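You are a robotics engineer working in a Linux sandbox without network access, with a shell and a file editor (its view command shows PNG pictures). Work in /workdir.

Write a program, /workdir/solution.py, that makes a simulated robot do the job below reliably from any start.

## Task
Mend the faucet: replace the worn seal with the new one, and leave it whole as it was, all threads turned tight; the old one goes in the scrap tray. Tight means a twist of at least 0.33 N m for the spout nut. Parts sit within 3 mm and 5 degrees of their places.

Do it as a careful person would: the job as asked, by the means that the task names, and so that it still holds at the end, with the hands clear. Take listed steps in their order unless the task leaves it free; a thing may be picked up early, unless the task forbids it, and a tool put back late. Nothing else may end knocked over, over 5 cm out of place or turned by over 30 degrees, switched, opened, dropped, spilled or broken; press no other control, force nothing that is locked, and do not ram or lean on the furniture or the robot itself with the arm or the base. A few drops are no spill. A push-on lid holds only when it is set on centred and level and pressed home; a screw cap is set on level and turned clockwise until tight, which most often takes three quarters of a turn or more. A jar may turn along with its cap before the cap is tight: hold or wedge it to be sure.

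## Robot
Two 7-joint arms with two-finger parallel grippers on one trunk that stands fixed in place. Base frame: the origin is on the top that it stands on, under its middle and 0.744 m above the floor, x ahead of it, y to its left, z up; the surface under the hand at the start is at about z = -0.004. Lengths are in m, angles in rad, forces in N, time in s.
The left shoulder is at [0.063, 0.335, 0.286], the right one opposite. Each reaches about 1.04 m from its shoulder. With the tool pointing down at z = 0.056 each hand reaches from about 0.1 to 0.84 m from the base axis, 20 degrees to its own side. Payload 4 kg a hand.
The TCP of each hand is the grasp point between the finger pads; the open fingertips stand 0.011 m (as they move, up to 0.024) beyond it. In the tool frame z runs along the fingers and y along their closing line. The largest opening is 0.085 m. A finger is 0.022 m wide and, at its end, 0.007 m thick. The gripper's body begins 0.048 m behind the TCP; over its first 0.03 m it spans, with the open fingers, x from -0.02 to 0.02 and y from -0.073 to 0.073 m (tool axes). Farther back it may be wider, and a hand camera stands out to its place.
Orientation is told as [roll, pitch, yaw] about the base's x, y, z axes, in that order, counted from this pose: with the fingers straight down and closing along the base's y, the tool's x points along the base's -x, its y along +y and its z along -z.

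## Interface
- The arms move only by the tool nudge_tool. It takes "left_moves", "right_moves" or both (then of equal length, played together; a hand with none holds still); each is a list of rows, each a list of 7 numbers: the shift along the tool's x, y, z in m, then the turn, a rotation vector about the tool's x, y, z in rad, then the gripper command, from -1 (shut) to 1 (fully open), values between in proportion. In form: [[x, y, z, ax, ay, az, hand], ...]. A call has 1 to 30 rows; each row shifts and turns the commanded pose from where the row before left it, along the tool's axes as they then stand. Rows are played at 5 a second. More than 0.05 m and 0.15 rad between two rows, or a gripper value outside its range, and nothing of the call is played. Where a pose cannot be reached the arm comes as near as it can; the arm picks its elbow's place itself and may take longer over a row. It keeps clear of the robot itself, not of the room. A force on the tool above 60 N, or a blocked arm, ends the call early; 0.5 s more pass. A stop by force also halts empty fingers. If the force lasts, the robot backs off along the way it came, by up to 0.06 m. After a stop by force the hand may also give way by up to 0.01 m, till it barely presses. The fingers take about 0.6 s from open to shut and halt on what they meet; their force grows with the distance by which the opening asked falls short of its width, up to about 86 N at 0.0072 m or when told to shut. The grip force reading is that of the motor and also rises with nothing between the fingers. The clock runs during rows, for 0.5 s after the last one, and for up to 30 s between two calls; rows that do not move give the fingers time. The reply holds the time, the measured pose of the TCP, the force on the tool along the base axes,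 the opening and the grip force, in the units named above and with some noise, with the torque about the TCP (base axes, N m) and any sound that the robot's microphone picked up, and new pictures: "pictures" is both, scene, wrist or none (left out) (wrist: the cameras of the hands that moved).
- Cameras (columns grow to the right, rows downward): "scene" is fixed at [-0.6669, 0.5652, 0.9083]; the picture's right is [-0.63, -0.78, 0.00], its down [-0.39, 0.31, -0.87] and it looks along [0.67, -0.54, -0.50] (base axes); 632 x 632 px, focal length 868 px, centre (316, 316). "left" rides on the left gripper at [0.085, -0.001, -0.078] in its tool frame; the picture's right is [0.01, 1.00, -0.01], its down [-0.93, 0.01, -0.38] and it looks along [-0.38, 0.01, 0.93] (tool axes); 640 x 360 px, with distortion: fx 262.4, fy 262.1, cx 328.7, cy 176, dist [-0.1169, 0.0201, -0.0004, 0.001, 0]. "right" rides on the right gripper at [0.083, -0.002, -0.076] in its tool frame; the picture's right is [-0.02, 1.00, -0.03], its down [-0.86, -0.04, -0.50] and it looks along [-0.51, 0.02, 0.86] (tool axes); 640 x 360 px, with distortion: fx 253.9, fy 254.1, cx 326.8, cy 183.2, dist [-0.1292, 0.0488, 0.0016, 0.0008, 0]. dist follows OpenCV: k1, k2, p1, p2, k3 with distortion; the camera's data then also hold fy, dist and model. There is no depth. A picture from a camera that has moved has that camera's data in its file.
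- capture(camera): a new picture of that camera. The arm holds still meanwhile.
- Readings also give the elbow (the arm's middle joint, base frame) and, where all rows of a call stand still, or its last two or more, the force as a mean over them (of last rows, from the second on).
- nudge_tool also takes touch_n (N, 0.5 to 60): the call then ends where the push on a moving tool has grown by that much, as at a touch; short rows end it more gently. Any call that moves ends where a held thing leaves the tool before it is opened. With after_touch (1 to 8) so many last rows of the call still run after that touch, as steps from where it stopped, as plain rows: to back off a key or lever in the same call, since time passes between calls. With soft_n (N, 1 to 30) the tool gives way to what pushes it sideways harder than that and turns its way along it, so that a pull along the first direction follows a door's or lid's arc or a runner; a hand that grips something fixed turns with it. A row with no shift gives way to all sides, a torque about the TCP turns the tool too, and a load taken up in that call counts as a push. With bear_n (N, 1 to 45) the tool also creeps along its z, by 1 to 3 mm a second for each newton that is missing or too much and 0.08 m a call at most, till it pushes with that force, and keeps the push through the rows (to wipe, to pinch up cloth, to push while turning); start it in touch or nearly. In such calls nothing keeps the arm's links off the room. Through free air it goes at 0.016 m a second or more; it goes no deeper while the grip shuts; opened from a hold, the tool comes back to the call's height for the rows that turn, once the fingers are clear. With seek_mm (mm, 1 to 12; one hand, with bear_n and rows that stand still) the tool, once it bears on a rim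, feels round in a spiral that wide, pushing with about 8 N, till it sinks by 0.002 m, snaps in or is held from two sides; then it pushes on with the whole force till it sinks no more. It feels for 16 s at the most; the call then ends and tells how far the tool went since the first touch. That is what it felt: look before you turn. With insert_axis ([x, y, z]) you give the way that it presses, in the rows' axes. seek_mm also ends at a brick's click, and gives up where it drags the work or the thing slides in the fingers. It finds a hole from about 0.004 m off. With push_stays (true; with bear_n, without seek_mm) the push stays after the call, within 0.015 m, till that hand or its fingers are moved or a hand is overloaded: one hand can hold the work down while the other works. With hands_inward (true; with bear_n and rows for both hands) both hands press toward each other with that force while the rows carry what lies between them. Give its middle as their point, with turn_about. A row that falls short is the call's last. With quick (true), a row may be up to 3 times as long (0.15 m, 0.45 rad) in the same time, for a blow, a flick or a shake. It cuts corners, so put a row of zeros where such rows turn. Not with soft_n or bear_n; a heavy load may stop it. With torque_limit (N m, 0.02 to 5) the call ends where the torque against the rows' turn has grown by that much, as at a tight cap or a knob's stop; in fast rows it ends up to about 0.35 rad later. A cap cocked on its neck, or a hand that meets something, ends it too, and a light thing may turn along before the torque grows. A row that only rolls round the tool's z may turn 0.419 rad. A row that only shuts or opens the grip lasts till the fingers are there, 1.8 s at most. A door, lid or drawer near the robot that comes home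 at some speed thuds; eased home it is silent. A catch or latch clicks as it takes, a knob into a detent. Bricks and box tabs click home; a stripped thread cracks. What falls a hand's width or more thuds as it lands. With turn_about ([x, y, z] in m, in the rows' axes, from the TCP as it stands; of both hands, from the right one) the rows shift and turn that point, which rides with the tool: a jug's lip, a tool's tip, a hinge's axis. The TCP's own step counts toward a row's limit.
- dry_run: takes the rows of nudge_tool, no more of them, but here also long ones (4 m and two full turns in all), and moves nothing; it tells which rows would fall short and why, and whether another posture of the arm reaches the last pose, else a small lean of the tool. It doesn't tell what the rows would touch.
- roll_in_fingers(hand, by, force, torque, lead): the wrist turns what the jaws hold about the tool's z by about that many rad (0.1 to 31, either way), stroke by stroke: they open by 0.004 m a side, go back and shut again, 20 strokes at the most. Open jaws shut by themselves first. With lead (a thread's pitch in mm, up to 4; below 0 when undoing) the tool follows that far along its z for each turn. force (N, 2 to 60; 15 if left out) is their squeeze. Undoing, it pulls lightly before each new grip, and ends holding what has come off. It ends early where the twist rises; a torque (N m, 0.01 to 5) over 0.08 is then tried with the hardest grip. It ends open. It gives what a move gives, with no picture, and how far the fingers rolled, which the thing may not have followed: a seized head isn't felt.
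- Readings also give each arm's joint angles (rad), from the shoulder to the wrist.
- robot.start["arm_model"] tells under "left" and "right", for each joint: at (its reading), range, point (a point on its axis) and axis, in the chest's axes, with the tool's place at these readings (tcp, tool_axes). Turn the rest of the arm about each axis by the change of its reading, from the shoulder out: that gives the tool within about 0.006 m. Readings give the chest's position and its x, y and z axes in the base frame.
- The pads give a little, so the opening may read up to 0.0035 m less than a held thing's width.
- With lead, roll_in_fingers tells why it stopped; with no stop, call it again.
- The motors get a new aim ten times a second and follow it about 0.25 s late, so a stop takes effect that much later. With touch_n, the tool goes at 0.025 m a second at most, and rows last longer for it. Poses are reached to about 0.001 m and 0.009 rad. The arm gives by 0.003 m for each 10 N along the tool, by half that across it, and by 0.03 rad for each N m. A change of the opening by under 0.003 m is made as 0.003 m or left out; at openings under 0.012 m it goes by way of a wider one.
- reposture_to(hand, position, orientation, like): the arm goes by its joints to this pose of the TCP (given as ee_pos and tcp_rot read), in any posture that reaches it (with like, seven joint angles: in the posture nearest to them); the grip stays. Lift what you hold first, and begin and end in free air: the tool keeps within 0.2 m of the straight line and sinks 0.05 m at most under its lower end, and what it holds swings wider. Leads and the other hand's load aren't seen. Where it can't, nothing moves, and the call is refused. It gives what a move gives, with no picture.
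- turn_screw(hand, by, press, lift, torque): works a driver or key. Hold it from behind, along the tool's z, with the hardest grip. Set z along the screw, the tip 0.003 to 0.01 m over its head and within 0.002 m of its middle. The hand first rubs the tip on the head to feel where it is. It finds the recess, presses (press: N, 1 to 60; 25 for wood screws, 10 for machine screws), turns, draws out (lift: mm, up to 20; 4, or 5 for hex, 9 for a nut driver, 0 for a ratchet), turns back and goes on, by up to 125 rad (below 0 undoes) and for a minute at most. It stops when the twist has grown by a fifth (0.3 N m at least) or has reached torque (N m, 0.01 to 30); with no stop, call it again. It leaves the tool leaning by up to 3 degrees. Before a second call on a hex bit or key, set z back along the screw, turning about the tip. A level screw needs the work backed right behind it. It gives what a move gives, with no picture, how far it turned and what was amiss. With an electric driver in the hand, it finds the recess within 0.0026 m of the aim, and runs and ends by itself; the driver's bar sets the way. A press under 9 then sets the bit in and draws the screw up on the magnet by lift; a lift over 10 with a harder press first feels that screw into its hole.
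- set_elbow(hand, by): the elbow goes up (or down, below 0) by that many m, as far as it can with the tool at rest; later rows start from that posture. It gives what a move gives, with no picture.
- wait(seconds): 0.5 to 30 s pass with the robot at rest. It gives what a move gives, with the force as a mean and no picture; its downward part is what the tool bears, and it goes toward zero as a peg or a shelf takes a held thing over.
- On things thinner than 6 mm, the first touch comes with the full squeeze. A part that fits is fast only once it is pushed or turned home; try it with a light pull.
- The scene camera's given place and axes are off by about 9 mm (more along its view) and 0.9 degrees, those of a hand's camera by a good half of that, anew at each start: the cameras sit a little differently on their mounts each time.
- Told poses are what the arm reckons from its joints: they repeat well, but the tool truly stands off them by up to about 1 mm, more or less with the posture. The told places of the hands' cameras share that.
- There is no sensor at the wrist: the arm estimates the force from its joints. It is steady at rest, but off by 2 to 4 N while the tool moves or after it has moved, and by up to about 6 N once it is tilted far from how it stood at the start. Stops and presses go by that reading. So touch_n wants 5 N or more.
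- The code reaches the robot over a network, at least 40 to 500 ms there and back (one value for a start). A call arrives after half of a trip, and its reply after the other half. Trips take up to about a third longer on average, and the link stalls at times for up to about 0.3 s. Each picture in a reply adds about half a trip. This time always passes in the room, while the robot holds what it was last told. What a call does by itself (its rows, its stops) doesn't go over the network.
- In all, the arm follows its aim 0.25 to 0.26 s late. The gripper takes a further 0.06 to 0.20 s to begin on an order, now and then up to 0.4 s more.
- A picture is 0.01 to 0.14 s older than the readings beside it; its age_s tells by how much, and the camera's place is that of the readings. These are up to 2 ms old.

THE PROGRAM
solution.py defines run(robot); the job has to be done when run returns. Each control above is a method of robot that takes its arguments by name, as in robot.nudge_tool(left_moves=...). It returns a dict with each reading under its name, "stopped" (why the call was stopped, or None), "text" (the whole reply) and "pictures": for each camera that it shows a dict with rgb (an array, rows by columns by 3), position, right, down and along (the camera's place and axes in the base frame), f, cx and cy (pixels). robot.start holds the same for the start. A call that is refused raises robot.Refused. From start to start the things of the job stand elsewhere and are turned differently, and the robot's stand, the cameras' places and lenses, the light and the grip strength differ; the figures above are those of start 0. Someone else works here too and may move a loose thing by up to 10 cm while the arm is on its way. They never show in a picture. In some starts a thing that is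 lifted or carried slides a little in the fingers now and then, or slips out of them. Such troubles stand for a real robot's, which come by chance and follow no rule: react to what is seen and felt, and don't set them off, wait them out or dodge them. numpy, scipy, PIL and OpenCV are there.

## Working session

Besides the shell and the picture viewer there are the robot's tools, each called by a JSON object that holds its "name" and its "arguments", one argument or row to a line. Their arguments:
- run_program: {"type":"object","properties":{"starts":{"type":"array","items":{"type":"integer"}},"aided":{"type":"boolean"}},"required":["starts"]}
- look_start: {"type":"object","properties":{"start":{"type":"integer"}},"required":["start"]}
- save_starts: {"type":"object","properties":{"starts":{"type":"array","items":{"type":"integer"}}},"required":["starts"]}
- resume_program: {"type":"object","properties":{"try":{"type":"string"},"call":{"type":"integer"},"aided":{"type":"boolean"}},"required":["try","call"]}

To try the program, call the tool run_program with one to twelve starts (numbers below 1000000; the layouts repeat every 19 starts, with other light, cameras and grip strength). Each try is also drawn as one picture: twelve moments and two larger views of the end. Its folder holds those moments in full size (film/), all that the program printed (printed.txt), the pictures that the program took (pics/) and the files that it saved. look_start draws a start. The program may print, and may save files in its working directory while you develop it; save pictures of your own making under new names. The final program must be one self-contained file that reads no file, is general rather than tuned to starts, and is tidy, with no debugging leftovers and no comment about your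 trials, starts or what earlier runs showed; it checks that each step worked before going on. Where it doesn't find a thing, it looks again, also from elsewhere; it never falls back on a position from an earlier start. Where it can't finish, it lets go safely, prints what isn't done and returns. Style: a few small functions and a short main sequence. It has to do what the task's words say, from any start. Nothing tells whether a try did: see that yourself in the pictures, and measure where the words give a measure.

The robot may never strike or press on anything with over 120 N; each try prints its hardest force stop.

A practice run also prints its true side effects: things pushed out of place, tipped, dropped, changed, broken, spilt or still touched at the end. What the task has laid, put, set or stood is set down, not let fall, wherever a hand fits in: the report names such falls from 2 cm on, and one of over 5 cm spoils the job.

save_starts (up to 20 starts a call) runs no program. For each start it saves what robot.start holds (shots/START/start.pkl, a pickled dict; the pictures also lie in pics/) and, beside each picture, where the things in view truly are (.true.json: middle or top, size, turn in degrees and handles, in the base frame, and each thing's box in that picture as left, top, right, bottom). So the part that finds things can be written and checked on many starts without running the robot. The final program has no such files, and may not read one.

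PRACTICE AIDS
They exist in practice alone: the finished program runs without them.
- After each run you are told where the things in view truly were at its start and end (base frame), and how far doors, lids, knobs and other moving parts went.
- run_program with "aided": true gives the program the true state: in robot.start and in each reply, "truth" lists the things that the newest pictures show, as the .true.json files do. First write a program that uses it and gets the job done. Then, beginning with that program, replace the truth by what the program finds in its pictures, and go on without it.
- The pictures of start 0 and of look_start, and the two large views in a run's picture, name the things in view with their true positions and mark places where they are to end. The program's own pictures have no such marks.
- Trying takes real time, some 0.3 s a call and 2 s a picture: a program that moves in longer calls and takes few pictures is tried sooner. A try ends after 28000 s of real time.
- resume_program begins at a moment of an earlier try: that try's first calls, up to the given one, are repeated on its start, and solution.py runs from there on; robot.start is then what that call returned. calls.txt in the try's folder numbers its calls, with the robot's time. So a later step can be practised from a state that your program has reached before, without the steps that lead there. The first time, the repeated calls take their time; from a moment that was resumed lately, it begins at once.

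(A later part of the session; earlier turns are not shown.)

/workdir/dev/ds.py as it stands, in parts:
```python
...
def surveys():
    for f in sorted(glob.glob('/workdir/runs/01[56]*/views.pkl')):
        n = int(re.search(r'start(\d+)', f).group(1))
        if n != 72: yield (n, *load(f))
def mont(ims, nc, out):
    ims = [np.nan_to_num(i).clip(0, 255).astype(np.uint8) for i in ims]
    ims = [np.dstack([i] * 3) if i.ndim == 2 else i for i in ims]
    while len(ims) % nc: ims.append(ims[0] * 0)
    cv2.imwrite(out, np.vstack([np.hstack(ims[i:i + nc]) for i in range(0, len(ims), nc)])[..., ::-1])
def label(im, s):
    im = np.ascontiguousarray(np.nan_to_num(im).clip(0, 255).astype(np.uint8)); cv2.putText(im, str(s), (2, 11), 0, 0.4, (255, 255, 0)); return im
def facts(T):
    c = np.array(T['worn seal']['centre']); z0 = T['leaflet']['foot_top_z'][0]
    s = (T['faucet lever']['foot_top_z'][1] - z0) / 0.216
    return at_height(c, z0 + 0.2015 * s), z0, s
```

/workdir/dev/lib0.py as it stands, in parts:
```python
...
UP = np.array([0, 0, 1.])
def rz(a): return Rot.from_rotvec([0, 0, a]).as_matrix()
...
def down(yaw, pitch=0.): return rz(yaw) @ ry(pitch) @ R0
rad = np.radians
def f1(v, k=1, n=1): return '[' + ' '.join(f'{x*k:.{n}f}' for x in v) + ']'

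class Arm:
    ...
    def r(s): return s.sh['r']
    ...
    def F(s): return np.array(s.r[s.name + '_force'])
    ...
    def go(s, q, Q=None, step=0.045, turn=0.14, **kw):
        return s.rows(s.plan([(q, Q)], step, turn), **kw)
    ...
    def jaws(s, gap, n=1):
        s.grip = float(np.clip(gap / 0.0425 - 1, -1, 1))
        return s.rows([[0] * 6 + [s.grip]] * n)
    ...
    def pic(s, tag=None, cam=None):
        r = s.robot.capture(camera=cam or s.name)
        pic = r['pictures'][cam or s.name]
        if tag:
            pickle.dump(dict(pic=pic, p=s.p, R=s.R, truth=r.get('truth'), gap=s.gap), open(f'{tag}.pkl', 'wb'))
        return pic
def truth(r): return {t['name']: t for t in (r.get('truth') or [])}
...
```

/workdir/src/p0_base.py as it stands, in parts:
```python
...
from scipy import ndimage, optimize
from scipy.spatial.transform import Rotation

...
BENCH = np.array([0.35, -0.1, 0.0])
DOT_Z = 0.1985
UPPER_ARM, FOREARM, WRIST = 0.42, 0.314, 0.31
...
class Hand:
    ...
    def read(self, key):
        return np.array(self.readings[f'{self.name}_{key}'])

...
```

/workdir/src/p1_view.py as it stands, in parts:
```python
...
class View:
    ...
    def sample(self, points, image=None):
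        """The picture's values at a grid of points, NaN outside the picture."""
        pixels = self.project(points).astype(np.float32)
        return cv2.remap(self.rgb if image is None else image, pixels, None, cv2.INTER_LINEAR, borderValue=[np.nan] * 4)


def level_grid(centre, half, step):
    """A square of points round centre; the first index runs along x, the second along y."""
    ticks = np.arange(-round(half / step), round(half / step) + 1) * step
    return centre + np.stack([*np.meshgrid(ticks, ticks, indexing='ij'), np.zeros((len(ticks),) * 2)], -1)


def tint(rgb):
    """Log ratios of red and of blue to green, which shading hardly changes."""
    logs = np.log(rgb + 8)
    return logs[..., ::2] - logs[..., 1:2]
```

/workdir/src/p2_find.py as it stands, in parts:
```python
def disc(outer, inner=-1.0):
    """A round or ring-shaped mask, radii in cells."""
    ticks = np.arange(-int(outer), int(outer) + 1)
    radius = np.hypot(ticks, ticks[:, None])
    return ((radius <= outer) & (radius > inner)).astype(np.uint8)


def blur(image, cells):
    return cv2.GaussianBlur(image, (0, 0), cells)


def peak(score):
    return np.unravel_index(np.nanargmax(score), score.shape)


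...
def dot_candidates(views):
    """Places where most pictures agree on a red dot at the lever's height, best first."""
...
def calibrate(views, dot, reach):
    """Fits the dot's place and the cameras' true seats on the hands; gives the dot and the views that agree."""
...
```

{"name": "resume_program", "arguments": {
  "try": "009_start0",
  "call": 209,
  "aided": true
}}

```text
start 0: the program ran to its end; ended at 542 s after 50 calls; force stops 0; side effects: faucet spout is still touched; picture: runs/021_start0/film.png
truly, at the start (base frame, m): new seal middle [0.112, -0.19, 0.001], turned 76.0 degrees; spout middle [0.378, 0.083, 0.109], turned 85.0 degrees; slip ring middle [0.371, 0.01, 0.13], turned -80.0 degrees; spout nut middle [0.371, 0.01, 0.142], turned -80.0 degrees; trim dome middle [0.371, 0.01, 0.159], turned -80.0 degrees; faucet lever middle [0.404, 0.016, 0.191], turned -80.0 degrees; worn seal middle [0.371, 0.01, 0.065], turned -80.0 degrees; scrap tray top [0.465, -0.177, -0.001], turned -86.0 degrees; leaflet middle [0.67, -0.024, 0.135], turned -77.0 degrees
truly, at the end (base frame, m): new seal middle [0.361, -0.251, 0.001], turned -12.0 degrees; spout middle [0.347, 0.283, 0.264], turned 86.0 degrees; slip ring middle [0.29, -0.13, 0.0], turned -77.0 degrees; spout nut middle [0.2, -0.061, 0.002], turned -75.0 degrees; trim dome middle [0.2, 0.04, 0.004], turned -86.0 degrees; faucet lever middle [0.423, 0.265, 0.006], turned -82.0 degrees; worn seal middle [0.464, -0.177, 0.004], turned -90.0 degrees; scrap tray top [0.462, -0.177, -0.001], turned -86.0 degrees; scrap tray middle [0.462, -0.177, 0.008], turned -86.0 degrees; yellow triangle tile middle [0.256, 0.309, 0.002], turned 90.0 degrees; leaflet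 middle [0.67, -0.024, 0.135], turned -77.0 degrees; white diamond tile middle [0.256, 0.423, 0.002], turned -106.0 degrees; white diamond tile middle [0.311, 0.461, 0.002], turned -85.0 degrees; white diamond tile middle [0.143, 0.433, 0.002], turned -55.0 degrees; black liner tile middle [0.241, 0.52, 0.002], turned 22.0 degrees; yellow triangle tile middle [0.433, 0.542, 0.002], turned -107.0 degrees
(1, 0) 51.5: g51.9 [-0 0 -1] t0 at [1.0 0.1] | in [-0 -0 -1] t0 at [0.7 0.3] | out [0 0 -0] t0 at [0.5 0.0] | 
(-1, 0) 51.5: g51.9 [-0 -1 -1] t0 at [-1.0 -0.1] | in [-1 0 -1] t0 at [-0.9 0.1] | out [-1 -1 -1] t0 at [-0.7 0.1] | 
(2, 0) 51.5: g51.9 [-0 -0 -1] t0 at [2.0 0.3] | in [-0 -1 -1] t1 at [1.7 0.2] | out [-0 -1 -1] t1 at [1.9 0.2] | 
(-2, 0) 51.5: g51.9 [-0 -1 -1] t1 at [-1.0 0.2] | in [-0 -1 -0] t3 at [-1.2 -0.1] | out [0 -1 -2] t4 at [-1.8 -0.1] | 
(0, 1.5) 51.5: g51.9 [-0 -0 -1] t2 at [0.6 1.6] | in [1 -1 -2] t5 at [1.0 1.8] | out [-0 -0 -1] t5 at [0.6 1.6] | 
(0, -1.5) 51.5: g51.9 [-9 -259 -159] t0 at [-0.2 -1.4] | in [-9 -259 -146] t0 at [-0.1 -1.5] | out [-9 -259 -158] t0 at [-0.2 -1.7] |
```

```bash
cd /workdir; cat > dev/e13.py <<'E'
def run(robot):
    sh = {}
    L, Rr = Arm(robot, 'left', sh), Arm(robot, 'right', sh)
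    Rr.grip = 0.0515 / 0.0425 - 1
    c = np.array([0.3705, 0.0098, 0]); s = c + [0, 0, 0.065]
    def offs(y):
        R = down(rad(y), rad(-38))
        return R, - UP * 0.0045 - rz(rad(y)) @ [0.002, 0, 0] - R @ [0.011, 0, 0.0205]
    R, off = offs(95)
    p = s + off
    def S(): return truth(Rr.r)['new seal']
    def seal(): return np.array(S()['centre'])
    def free(q, step=0.04, R=R):
        Rr.go(q, R, step=step); Rr.cp = Rr.cp + 0.5 * (Rr.p - Rr.cp)
    for dy in (0, 10, 10, 25, 22, 23):
        t = np.array([0.36, -0.25, 0.001]) + off
        Rr.jaws(0.045)
        free(p + UP * 0.16); free(t + UP * 0.22); free(t + UP * 0.01); Rr.go(t); Rr.jaws(0.066)
        R2, off2 = offs(95 + dy)
        t[:2] = (seal() + off2)[:2]; free(t + UP * 0.004, R=R2); Rr.go(t)
        o = []
        for g in (56, 53, 50, 47, 44):
            Rr.jaws(g / 1e3); o.append('%.1f:%.1f' % (Rr.gap * 1e3, Rr.r['right_finger_force']))
        print('yaw', S()['yaw'] - 95 - dy, *o); Rr.pic(f'q{dy}_{int(Rr.r["t"])}')
        free(t + UP * 0.22); free(p + UP * 0.16)
        for g in (51.2, 50.4, 49.6, 48.5, 47):
            free(p + UP * 0.105); free(p + UP * 0.094, 0.004)
            Rr.jaws(g / 1e3)
            Rr.go(Rr.cp - UP * 0.012, step=0.003)
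            d = seal() - Rr.p + off
            print('  g%.1f' % (Rr.gap * 1e3), f1(d, 1e3, 0), 't%d' % S()['tilt'], 'ff', Rr.r['right_finger_force'], end=' |')
            Rr.go(Rr.cp + UP * 0.012, step=0.004); Rr.jaws(0.043)
            if seal()[2] < 0.14: return
            if d[2] > 0.003: break
        print()
E
cat dev/lib0.py dev/e13.py > solution.py
```

```text
(no output)
```

{"name": "resume_program", "arguments": {
  "try": "009_start0",
  "call": 209,
  "aided": true
}}

```text
start 0: the program ran to its end; ended at 574 s after 86 calls; force stops 0; side effects: faucet spout is still touched; picture: runs/022_start0/film.png
truly, at the start (base frame, m): new seal middle [0.112, -0.19, 0.001], turned 76.0 degrees; spout middle [0.378, 0.083, 0.109], turned 85.0 degrees; slip ring middle [0.371, 0.01, 0.13], turned -80.0 degrees; spout nut middle [0.371, 0.01, 0.142], turned -80.0 degrees; trim dome middle [0.371, 0.01, 0.159], turned -80.0 degrees; faucet lever middle [0.404, 0.016, 0.191], turned -80.0 degrees; worn seal middle [0.371, 0.01, 0.065], turned -80.0 degrees; scrap tray top [0.465, -0.177, -0.001], turned -86.0 degrees; leaflet middle [0.67, -0.024, 0.135], turned -77.0 degrees
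truly, at the end (base frame, m): new seal middle [0.371, 0.01, 0.065], turned -19.0 degrees; spout middle [0.347, 0.283, 0.264], turned 86.0 degrees; slip ring middle [0.29, -0.13, 0.0], turned -77.0 degrees; spout nut middle [0.2, -0.061, 0.002], turned -75.0 degrees; trim dome middle [0.2, 0.04, 0.004], turned -86.0 degrees; faucet lever middle [0.423, 0.265, 0.006], turned -82.0 degrees; worn seal middle [0.464, -0.177, 0.004], turned -90.0 degrees; scrap tray top [0.462, -0.177, -0.001], turned -86.0 degrees; scrap tray middle [0.462, -0.177, 0.008], turned -86.0 degrees; yellow triangle tile middle [0.256, 0.309, 0.002], turned 90.0 degrees; leaflet middle [0.67, -0.024, 0.135], turned -77.0 degrees; white diamond tile middle [0.256, 0.423, 0.002], turned -106.0 degrees; white diamond tile middle [0.311, 0.461, 0.002], turned -85.0 degrees; white diamond tile middle [0.143, 0.433, 0.002], turned -55.0 degrees; black liner tile middle [0.241, 0.52, 0.002], turned 22.0 degrees; yellow triangle tile middle [0.433, 0.542, 0.002], turned -107.0 degrees
yaw -108.0 55.7:0.1 52.8:0.3 49.9:1.8 46.4:3.1 44.0:4.3
  g51.3 [-0 -0 0] t0 ff 1.1 |  g50.8 [-0 -0 1] t1 ff 1.6 |  g49.5 [0 0 -0] t1 ff 1.8 |  g49.3 [-0 0 2] t4 ff 7.5 |  g48.0 [-1 -0 3] t4 ff 7.3 |
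yaw -117.0 56.3:0.0 53.7:0.1 50.8:1.8 46.0:2.9 43.6:4.3
  g51.7 [0 0 0] t0 ff 0.7 |  g50.4 [0 -0 -0] t0 ff 1.0 |  g50.4 [-1 -0 0] t0 ff 1.8 |  g49.3 [0 0 1] t1 ff 81.1 |
```

```bash
cd /workdir; cat > dev/e13.py <<'E'
def run(robot):
    sh = {}
    L, Rr = Arm(robot, 'left', sh), Arm(robot, 'right', sh)
    Rr.grip = 0.0515 / 0.0425 - 1
    c = np.array([0.3705, 0.0098, 0]); s = c + [0, 0, 0.065]
    def offs(y, deep):
        R = down(rad(y), rad(-41))
        return R, - UP * deep - rz(rad(y)) @ [0.002, 0, 0] - R @ [0.011, 0, 0.0205]
    def S(): return truth(Rr.r)['new seal']
    def seal(): return np.array(S()['centre'])
    def free(q, step=0.04):
        Rr.go(q, R, step=step); Rr.cp = Rr.cp + 0.5 * (Rr.p - Rr.cp)
    def st(tag): print(tag, f1(seal() - Rr.p + off, 1e3, 0), 't%d' % S()['tilt'], 'ff%.1f' % Rr.r['right_finger_force'], 'Fz%.0f' % Rr.F[2], end=' | ')
    def gap(g, via):
        for _ in range(4):
            Rr.jaws(via); Rr.jaws(g / 1e3)
            if abs(Rr.gap * 1e3 - g) < 0.4 or g < 49: break
    R, off = offs(95, 0.0045)
    free(s + off + UP * 0.1); Rr.go(s + off, step=0.006)
    y = 80
    for g2, g in ((50.5, 50.5), (50.5, 50.5), (50.5, 50.5), (47, 49.6), (47, 49.6), (47, 49.6), (51.2, 51.2), (51.2, 51.2), (51.2, 51.2), (42, 48.5), (49.6, 50.5), (49.6, 50.5)):
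        y += 10 if y < 125 else -47
        R, off = offs(y, 0.007); p = s + off
        Rr.jaws(0.066)
        if seal()[2] > 0.07: print('stuck', S()); return
        free(p + UP * 0.01); free(p + UP * 0.004); Rr.go(p)
        gap(g2, 0.058); print('yaw', (S()['yaw'] - y) % 30, 'cmd', g2, 'g%.1f' % (Rr.gap * 1e3), end=' ')
        Rr.go(Rr.cp + UP * 0.05, step=0.007); st('mid')
        Rr.go(Rr.cp + UP * 0.05, step=0.007); st('up')
        if seal()[2] > 0.14:
            gap(g, 0.044); free(p + UP * 0.095); print('g%.1f' % (Rr.gap * 1e3), end=' ')
            Rr.go(Rr.cp - UP * 0.045, step=0.004); st('mid')
            Rr.go(Rr.cp - UP * 0.05, step=0.007); st('down')
        print()
E
cat dev/lib0.py dev/e13.py > solution.py
```

```text
(no output)
```

{"name": "resume_program", "arguments": {
  "try": "009_start0",
  "call": 209,
  "aided": true
}}

```text
start 0: the program ran to its end; ended at 744 s after 200 calls; force stops 0; side effects: faucet spout is still touched; picture: runs/023_start0/film.png
truly, at the start (base frame, m): new seal middle [0.112, -0.19, 0.001], turned 76.0 degrees; spout middle [0.378, 0.083, 0.109], turned 85.0 degrees; slip ring middle [0.371, 0.01, 0.13], turned -80.0 degrees; spout nut middle [0.371, 0.01, 0.142], turned -80.0 degrees; trim dome middle [0.371, 0.01, 0.159], turned -80.0 degrees; faucet lever middle [0.404, 0.016, 0.191], turned -80.0 degrees; worn seal middle [0.371, 0.01, 0.065], turned -80.0 degrees; scrap tray top [0.465, -0.177, -0.001], turned -86.0 degrees; leaflet middle [0.67, -0.024, 0.135], turned -77.0 degrees
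truly, at the end (base frame, m): new seal middle [0.371, 0.01, 0.065], turned -15.0 degrees; spout middle [0.347, 0.283, 0.264], turned 86.0 degrees; slip ring middle [0.29, -0.13, 0.0], turned -77.0 degrees; spout nut middle [0.2, -0.061, 0.002], turned -75.0 degrees; trim dome middle [0.2, 0.04, 0.004], turned -86.0 degrees; faucet lever middle [0.423, 0.265, 0.006], turned -82.0 degrees; worn seal middle [0.464, -0.177, 0.004], turned -90.0 degrees; scrap tray top [0.462, -0.177, -0.001], turned -86.0 degrees; scrap tray middle [0.462, -0.177, 0.008], turned -86.0 degrees; yellow triangle tile middle [0.256, 0.309, 0.002], turned 90.0 degrees; leaflet middle [0.67, -0.024, 0.135], turned -77.0 degrees; white diamond tile middle [0.256, 0.423, 0.002], turned -106.0 degrees; white diamond tile middle [0.311, 0.461, 0.002], turned -85.0 degrees; white diamond tile middle [0.143, 0.433, 0.002], turned -55.0 degrees; black liner tile middle [0.241, 0.52, 0.002], turned 22.0 degrees
yaw 13.0 cmd 50.5 g50.4 mid [0 -0 -0] t3 ff2.3 Fz-3 | up [-0 -0 -1] t4 ff1.1 Fz-2 | g50.8 mid [-1 -0 -1] t4 ff2.2 Fz2 | down [-1 -1 -0] t0 ff2.0 Fz-0 | 
yaw 2.0 cmd 50.5 g51.3 mid [0 -1 -1] t0 ff7.5 Fz-6 | up [0 0 -1] t0 ff1.3 Fz-0 | g50.8 mid [0 -1 -1] t1 ff4.7 Fz2 | down [0 -0 -1] t0 ff4.5 Fz3 | 
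yaw 20.0 cmd 50.5 g50.4 mid [1 0 -0] t1 ff2.0 Fz-2 | up [0 -0 0] t1 ff1.5 Fz-2 | g50.8 mid [0 0 -0] t1 ff0.9 Fz1 | down [-1 0 0] t0 ff1.3 Fz0 | 
yaw 9.0 cmd 47 g50.8 mid [-1 -0 -1] t1 ff31.9 Fz-28 | up [-0 0 -1] t1 ff3.3 Fz-1 | g49.5 mid [0 0 1] t1 ff11.0 Fz7 | down [-0 -1 1] t1 ff10.9 Fz7 | 
yaw 28.0 cmd 47 g51.3 mid [-1 1 -0] t1 ff38.8 Fz-32 | up [-1 1 -1] t0 ff3.5 Fz-3 | g49.9 mid [-0 1 2] t6 ff23.8 Fz14 | down [-0 1 2] t5 ff22.9 Fz14 | 
yaw 13.0 cmd 47 g49.9 mid [0 1 -1] t1 ff32.7 Fz-20 | up [0 1 -3] t1 ff3.6 Fz-1 | g49.9 mid [0 1 -2] t1 ff1.5 Fz1 | down [0 -0 -0] t0 ff2.8 Fz4 | 
yaw 9.0 cmd 51.2 g51.9 mid [-0 -0 -0] t4 ff1.0 Fz-3 | up [-0 -0 -0] t5 ff0.5 Fz-1 | g51.3 mid [-0 1 -1] t2 ff1.9 Fz2 | down [-1 -0 -0] t0 ff1.5 Fz2 | 
yaw 28.0 cmd 51.2 g51.9 mid [-1 -0 0] t2 ff1.3 Fz-1 | up [0 -0 0] t3 ff0.6 Fz0 | g51.3 mid [0 -0 0] t0 ff1.7 Fz1 | down [0 -0 -0] t0 ff1.4 Fz1 | 
yaw 16.0 cmd 51.2 g51.3 mid [0 -0 0] t0 ff0.1 Fz-1 | up [-0 0 0] t1 ff0.4 Fz-2 | g51.7 mid [0 0 -49] t0 ff0.0 Fz2 | down [-0 1 1] t0 ff0.3 Fz-2 | 
yaw 4.0 cmd 42 g50.8 mid [0 0 0] t1 ff83.0 Fz-1 | up [0 -0 -1] t1 ff81.6 Fz-2 | 
yaw 21.0 cmd 49.6 g50.8 mid [0 -0 0] t0 ff2.4 Fz-2 | up [-0 -1 0] t0 ff1.2 Fz-2 | g50.8 mid [0 0 1] t5 ff2.0 Fz1 | down [-0 0 1] t3 ff1.5 Fz-0 | 
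yaw 8.0 cmd 49.6 g51.3 mid [1 -0 -51] t0 ff0.1 Fz-0 | up [1 0 -101] t0 ff0.1 Fz-2 |
```

```bash
cd /workdir
cat > src/p3_room.py <<'E'


# ---------------------------------------------------------------- free space

def bench_colour(views):
    """The commonest warm colour in one camera's pictures of the bench."""
    rgb = np.concatenate([v.sample(level_grid(0.7 * BENCH, 0.3, 0.006), blur(v.rgb, 1.5)).reshape(-1, 3) for v in views])
    rgb = rgb[np.isfinite(rgb[:, 0])]
    tints = tint(rgb)
    counts, reds, blues = np.histogram2d(*tints[tints @ [1, -1] > 0.12].T, bins=120, range=[[-0.6, 0.6], [-0.9, 0.3]])
    i, j = peak(blur(counts, 2))
    rgb = rgb[np.linalg.norm(tints - [reds[i], blues[j]], axis=1) < 0.06]
    return np.median(rgb / (rgb[:, 1:2] + 1), axis=0) * (np.median(rgb[:, 1]) + 1)


def bare_bench(view):
    """1 where the picture shows a wide, smooth stretch of the bench's colour."""
    smooth = blur(view.rgb, 1.2)
    light = np.log((smooth[..., 1] + 8) / (view.hand.bench[1] + 8))
    alike = (np.linalg.norm(tint(smooth) - tint(view.hand.bench), axis=-1) < 0.1) & (np.abs(light + 0.1) < 0.7)
    even = cv2.morphologyEx(light, cv2.MORPH_GRADIENT, disc(2)) < 0.2
    _, labels, stats, _ = cv2.connectedComponentsWithStats(cv2.erode((alike & even).astype(np.uint8), disc(1.5)))
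    return ((labels > 0) & (stats[labels, cv2.CC_STAT_AREA] > 5000)).astype(np.float32)


class Room:
    """What is in the way: the bulk that no line of sight to the bench has cut through, and known things as balls."""

    def __init__(self):
        self.cells = np.stack(np.mgrid[-0.3:1.0:CELL, -0.9:0.9:CELL, 0:0.305:CELL], -1).astype(np.float32)
        self.uncut = np.ones(self.cells.shape[:3], bool)
        self.balls = {}
        self.space = None

    def carve(self, views):
        for view in views:
            cells = self.cells.reshape(len(self.cells), -1, 3)
            self.uncut &= ~(view.sample(cells, bare_bench(view)) > 0.9).reshape(self.uncut.shape)
        bulk = self.uncut.copy()
        for level in range(1, bulk.shape[2]):
            below = bulk[..., level - 1]
            bulk[..., level] &= below if level % 2 else ndimage.binary_dilation(below)
        self.bulk = bulk
        self.space = (ndimage.distance_transform_edt(~bulk) - ndimage.distance_transform_edt(bulk)) * CELL

    def clear_above(self, place, radius):
        self.uncut &= (np.linalg.norm((self.cells - place)[..., :2], axis=-1) > radius) | (self.cells[..., 2] < place[2])

    def gaps(self, balls, ignoring=()):
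        """How much room there is round each of some balls (x, y, z, radius)."""
        room = ndimage.map_coordinates(self.space, ((balls[:, :3] - self.cells[0, 0, 0]) / CELL).T, order=1, mode='nearest')
        over = balls[:, 2] - self.cells[0, 0, -1, 2]
        room = np.where(over > 0, np.hypot(room.clip(0), over), room)
        for name, others in self.balls.items():
            if name not in ignoring:
                room = np.minimum(room, (cdist(balls[:, :3], others[:, :3]) - others[:, 3]).min(1))
        return room - balls[:, 3]
E
sed -i 's/^from scipy.spatial.transform import Rotation/from scipy.spatial.distance import cdist\nfrom scipy.spatial.transform import Rotation/; s/^DOT_Z = 0.1985/DOT_Z = 0.1985\nCELL = 0.01/' src/p0_base.py
cat > /tmp/t.py <<'E'
exec(open('/workdir/dev/ds.py').read())
import time
ims=[]
for n,V,T,H in surveys():
    dot,z0,s=facts(T); t=time.time()
    S=[v for v in V if v.tag!='calib']
    d1,a=calibrate(S,next(dot_candidates(S))[0],0.03)
    d,b=calibrate(V,d1,0.02)
    for h in H.values(): h.bench=bench_colour([v for v in S if v.hand is h])
    R=Room(); R.carve(V)
    hm=(R.bulk*np.arange(1,32)).max(2)
    im=cv2.applyColorMap((hm*8).astype(np.uint8),cv2.COLORMAP_TURBO)[...,::-1]*(hm>0)[...,None]
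    im=cv2.resize(im[15:-10,10:-25][::-1,::-1],None,fx=2.7,fy=2.7,interpolation=cv2.INTER_NEAREST)
    ims.append(label(im,f'{n} L{n%19}'))
print(time.time()-t)
mont(ims,4,'/workdir/v/a.png')
E
python /tmp/t.py
```

```text
1.2460649013519287
```

View /workdir/v/a.png

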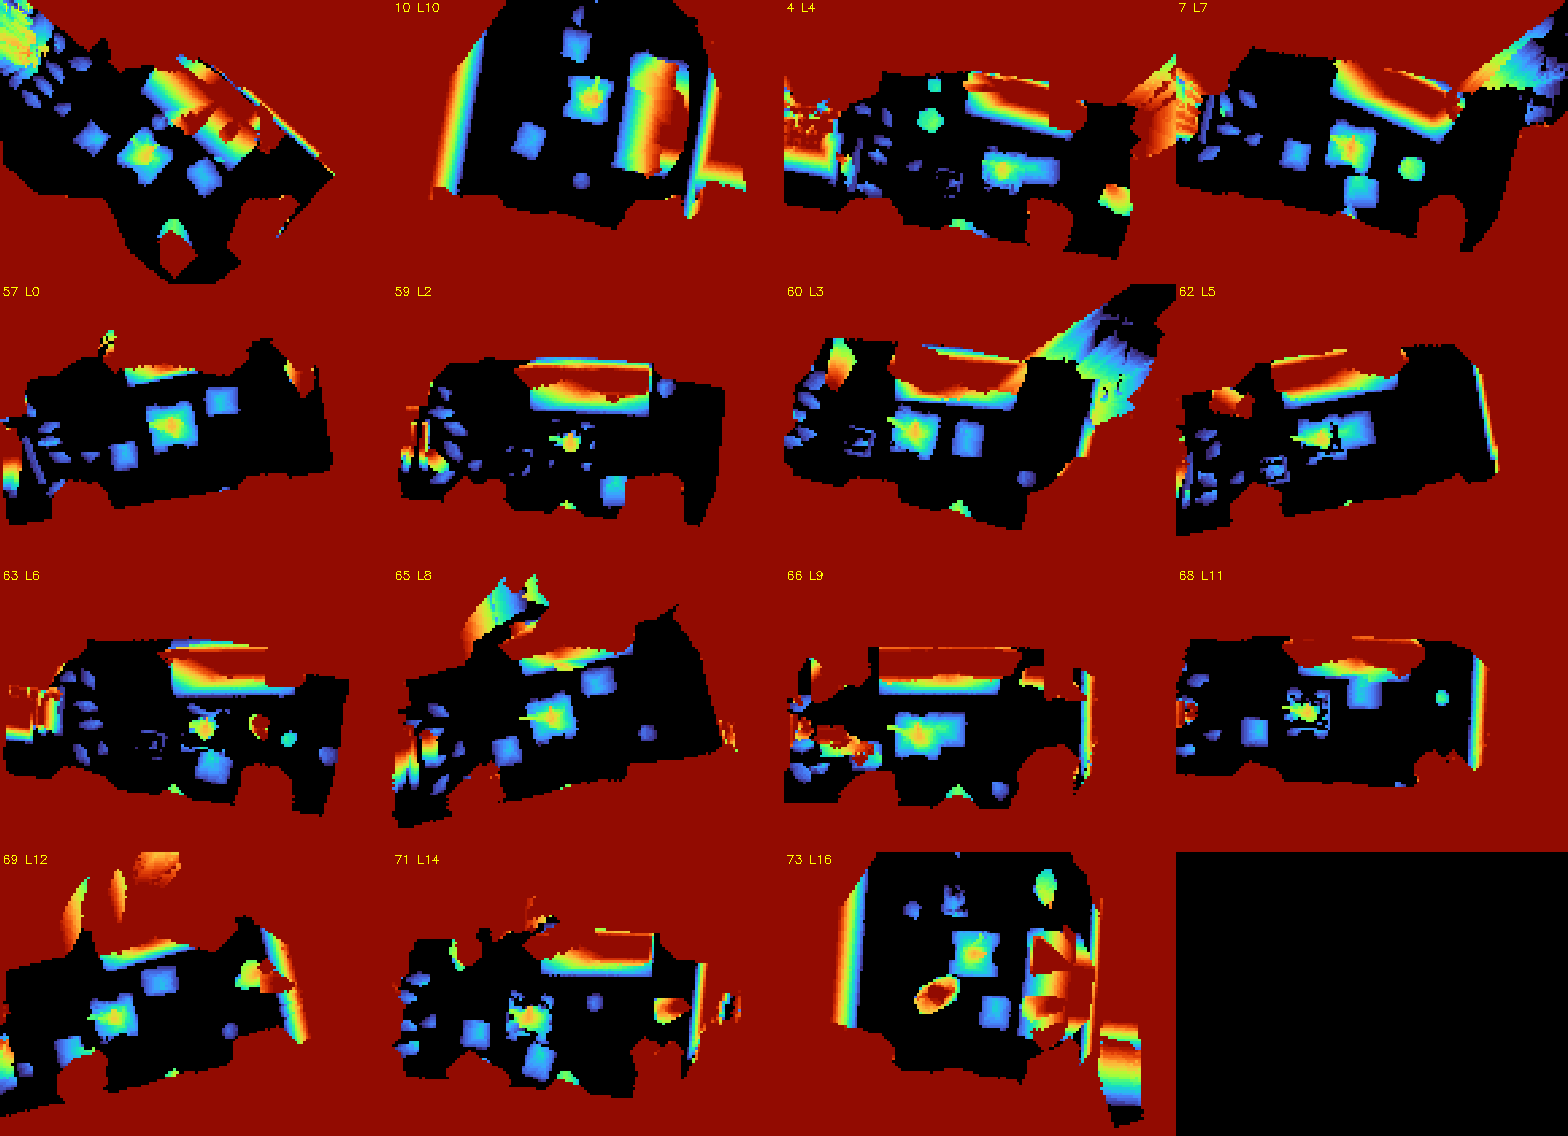

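```bash
cd /workdir && ls && ls src dev && cat src/p0_base.py src/p1_view.py
```

```text
dev
pics
runs
shots
solution.py
src
start0
v
dev:
ds.py
e1.py
e10.py
e11.py
e12.py
e13.py
e2.py
e3.py
e4.py
e5.py
e6.py
e7.py
e8.py
e9.py
lib0.py
mont.py
pr.sh
s1.py
vw.py

src:
p0_base.py
p1_view.py
p2_find.py
p3_room.py
"""Mend the faucet: strip it, swap the worn seal for the new one and build it up again."""
import cv2
import numpy as np
from scipy import ndimage, optimize
from scipy.spatial.distance import cdist
from scipy.spatial.transform import Rotation

UP = np.array([0.0, 0.0, 1.0])
DOWN = np.diag([-1.0, 1.0, -1.0])
DEG = np.pi / 180
BENCH = np.array([0.35, -0.1, 0.0])
DOT_Z = 0.1985
CELL = 0.01
UPPER_ARM, FOREARM, WRIST = 0.42, 0.314, 0.31
JOINTS_FROM = np.array([-2.6, -0.15, -3, 0.35, -2.8, 0.15, -2.85])
JOINTS_TO = np.array([2.6, 2.1, 3, 2.45, 2.8, 2.0, 2.85])


class Trouble(Exception):
    """A step that could not be done."""


# ---------------------------------------------------------------- geometry

def heading(angle):
    return np.array([np.cos(angle), np.sin(angle), 0.0])


def bearing(v):
    return np.arctan2(v[1], v[0])


def wrap(angle):
    return (angle + np.pi) % (2 * np.pi) - np.pi


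def at_height(p, z):
    return np.array([p[0], p[1], z])


def apart(a, b):
    return np.hypot(a[0] - b[0], a[1] - b[1])


def attitude(yaw, pitch=0.0, roll=0.0):
    """Tool axes. The hand camera faces along yaw; a negative pitch lowers it."""
    return Rotation.from_euler('xyz', [roll, pitch, yaw]).as_matrix() @ DOWN


def angles(R):
    """Yaw, pitch and roll of the tool axes R."""
    return Rotation.from_matrix(R @ DOWN).as_euler('xyz')[::-1]


def fingertip(gap):
    """How far the fingertips stand beyond the TCP at this opening."""
    return 0.011 + 0.05715 * (np.sqrt(1 - (gap / 0.1143 - 0.094) ** 2) - 0.759)


# ---------------------------------------------------------------- arms

class Hand:
    """One arm: its readings, its commanded pose (p, R) and its moves."""

    def __init__(self, robot, name, readings):
        self.robot, self.name, self.readings = robot, name, readings
        self.side = 1 if name == 'left' else -1
        self.shoulder = np.array([0.06, 0.33 * self.side, 0.286])
        self.opening = 0.085
        self.mount = np.zeros(6)
        self.p, self.R = self.measured()

    def read(self, key):
        return np.array(self.readings[f'{self.name}_{key}'])

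    def measured(self):
        return self.read('ee_pos'), attitude(*self.read('tcp_rot')[::-1])

    def play(self, poses, **options):
        """Goes through closely spaced poses; tells whether the robot stopped early."""
        for first in range(0, len(poses), 30):
            rows = []
            for p, R in poses[first:first + 30]:
                turn = Rotation.from_matrix(self.R.T @ R).as_rotvec()
                rows.append([*(self.R.T @ (p - self.p)), *turn, self.opening / 0.0425 - 1])
                self.p, self.R = p, R
            reply = self.robot.nudge_tool(**{self.name + '_moves': np.array(rows).tolist()}, **options)
            self.readings.update(reply)
            if reply['stopped'] or any('out of reach' in key for key in reply):
                self.p, self.R = self.measured()
                return True
        return False

    def joints(self, p, R):
        """The joint angles that give a pose with the elbow straight up."""
        mirror = np.diag([1, -self.side, 1])
        wrist = mirror @ (p - WRIST * R[:, 2] - self.shoulder)
        bend = np.arccos(np.clip((wrist @ wrist - UPPER_ARM ** 2 - FOREARM ** 2) / (2 * UPPER_ARM * FOREARM), -1, 1))
        lean = np.arctan2(np.hypot(*wrist[:2]), wrist[2]) - np.arctan2(np.sin(bend), UPPER_ARM / FOREARM + np.cos(bend))
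        forearm = Rotation.from_euler('yz', [lean + bend, bearing(wrist)]).as_matrix()
        rest = forearm.T @ mirror @ R @ mirror
        return np.array([bearing(wrist), lean, 0, bend, -bearing(rest[:, 2]), np.arccos(rest[2, 2]), bearing(rest[2])])

    def ease(self, p, R):
        """How far the joints are from their ends at a pose, in rad; below 0 it is out of reach."""
        q = self.joints(p, R)
        return min(np.min(q - JOINTS_FROM), np.min(JOINTS_TO - q))

    def route(self, start, goal):
        """Poses that swing the wrist round the arm's base and wind the hand the way that its last joint can go."""
        def coordinates(p, R):
            wrist = p - WRIST * R[:, 2] - self.shoulder
            return np.array([np.hypot(*wrist[:2]), bearing(wrist), p[2], *angles(R)])

        def pose(u):
            R = attitude(*u[3:])
            return at_height(self.shoulder + u[0] * heading(u[1]) + WRIST * R[:, 2], u[2]), R

        a, b = coordinates(*start), coordinates(*goal)
        b[3] = a[3] + wrap(b[3] - a[3])
        twists = np.unwrap([self.read('joint angles')[6]] + [self.joints(*pose(u))[6] for u in np.linspace(a, b, 9)])
        b[3] += self.side * (twists[-1] - wrap(twists[-1]))
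        rough = np.array([pose(u)[0] for u in np.linspace(a, b, 9)])
        length = 8 * np.linalg.norm(np.diff(rough, axis=0), axis=1).max()
        count = 1 + int(max(length / 0.042, np.abs(b[3:] - a[3:]).sum() / 0.145))
        return [pose(u) for u in np.linspace(a, b, count + 1)[1:]]


# ---------------------------------------------------------------- pictures

class View:
    """A hand camera's picture and where it was taken from."""

    def __init__(self, hand, picture):
        self.hand, self.rgb = hand, picture['rgb'].astype(np.float32)
        self.focal = np.array([picture['f'], picture.get('fy', picture['f'])])
        self.middle = np.array([picture['cx'], picture['cy']])
        self.lens = picture.get('dist', np.zeros(5))
        self.told = np.array(picture['position']), np.column_stack([picture[k] for k in ('right', 'down', 'along')])

    def camera(self):
        place, axes = self.told
        return place + axes @ self.hand.mount[:3], axes @ Rotation.from_rotvec(self.hand.mount[3:]).as_matrix()

    def project(self, points):
        """Pixels of points; far outside the picture for points that the lens does not take in."""
        place, axes = self.camera()
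        x, y, z = np.moveaxis((points - place) @ axes, -1, 0)
        x, y = x / np.maximum(z, 1e-4), y / np.maximum(z, 1e-4)
        k1, k2, p1, p2, k3 = self.lens
        r2 = x * x + y * y
        gain = 1 + r2 * (k1 + r2 * (k2 + r2 * k3)) + 2 * (p1 * y + p2 * x)
        pixels = np.stack([x * gain + p2 * r2, y * gain + p1 * r2], -1) * self.focal + self.middle
        seen = (r2 < 6) & (1 + r2 * (3 * k1 + r2 * (5 * k2 + 7 * r2 * k3)) > 0.2)
        return np.where(seen[..., None], pixels, -9999)

    def sample(self, points, image=None):
        """The picture's values at a grid of points, NaN outside the picture."""
        pixels = self.project(points).astype(np.float32)
        return cv2.remap(self.rgb if image is None else image, pixels, None, cv2.INTER_LINEAR, borderValue=[np.nan] * 4)


def level_grid(centre, half, step):
    """A square of points round centre; the first index runs along x, the second along y."""
    ticks = np.arange(-round(half / step), round(half / step) + 1) * step
    return centre + np.stack([*np.meshgrid(ticks, ticks, indexing='ij'), np.zeros((len(ticks),) * 2)], -1)


def tint(rgb):
    """Log ratios of red and of blue to green, which shading hardly changes."""
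    logs = np.log(rgb + 8)
    return logs[..., ::2] - logs[..., 1:2]
```

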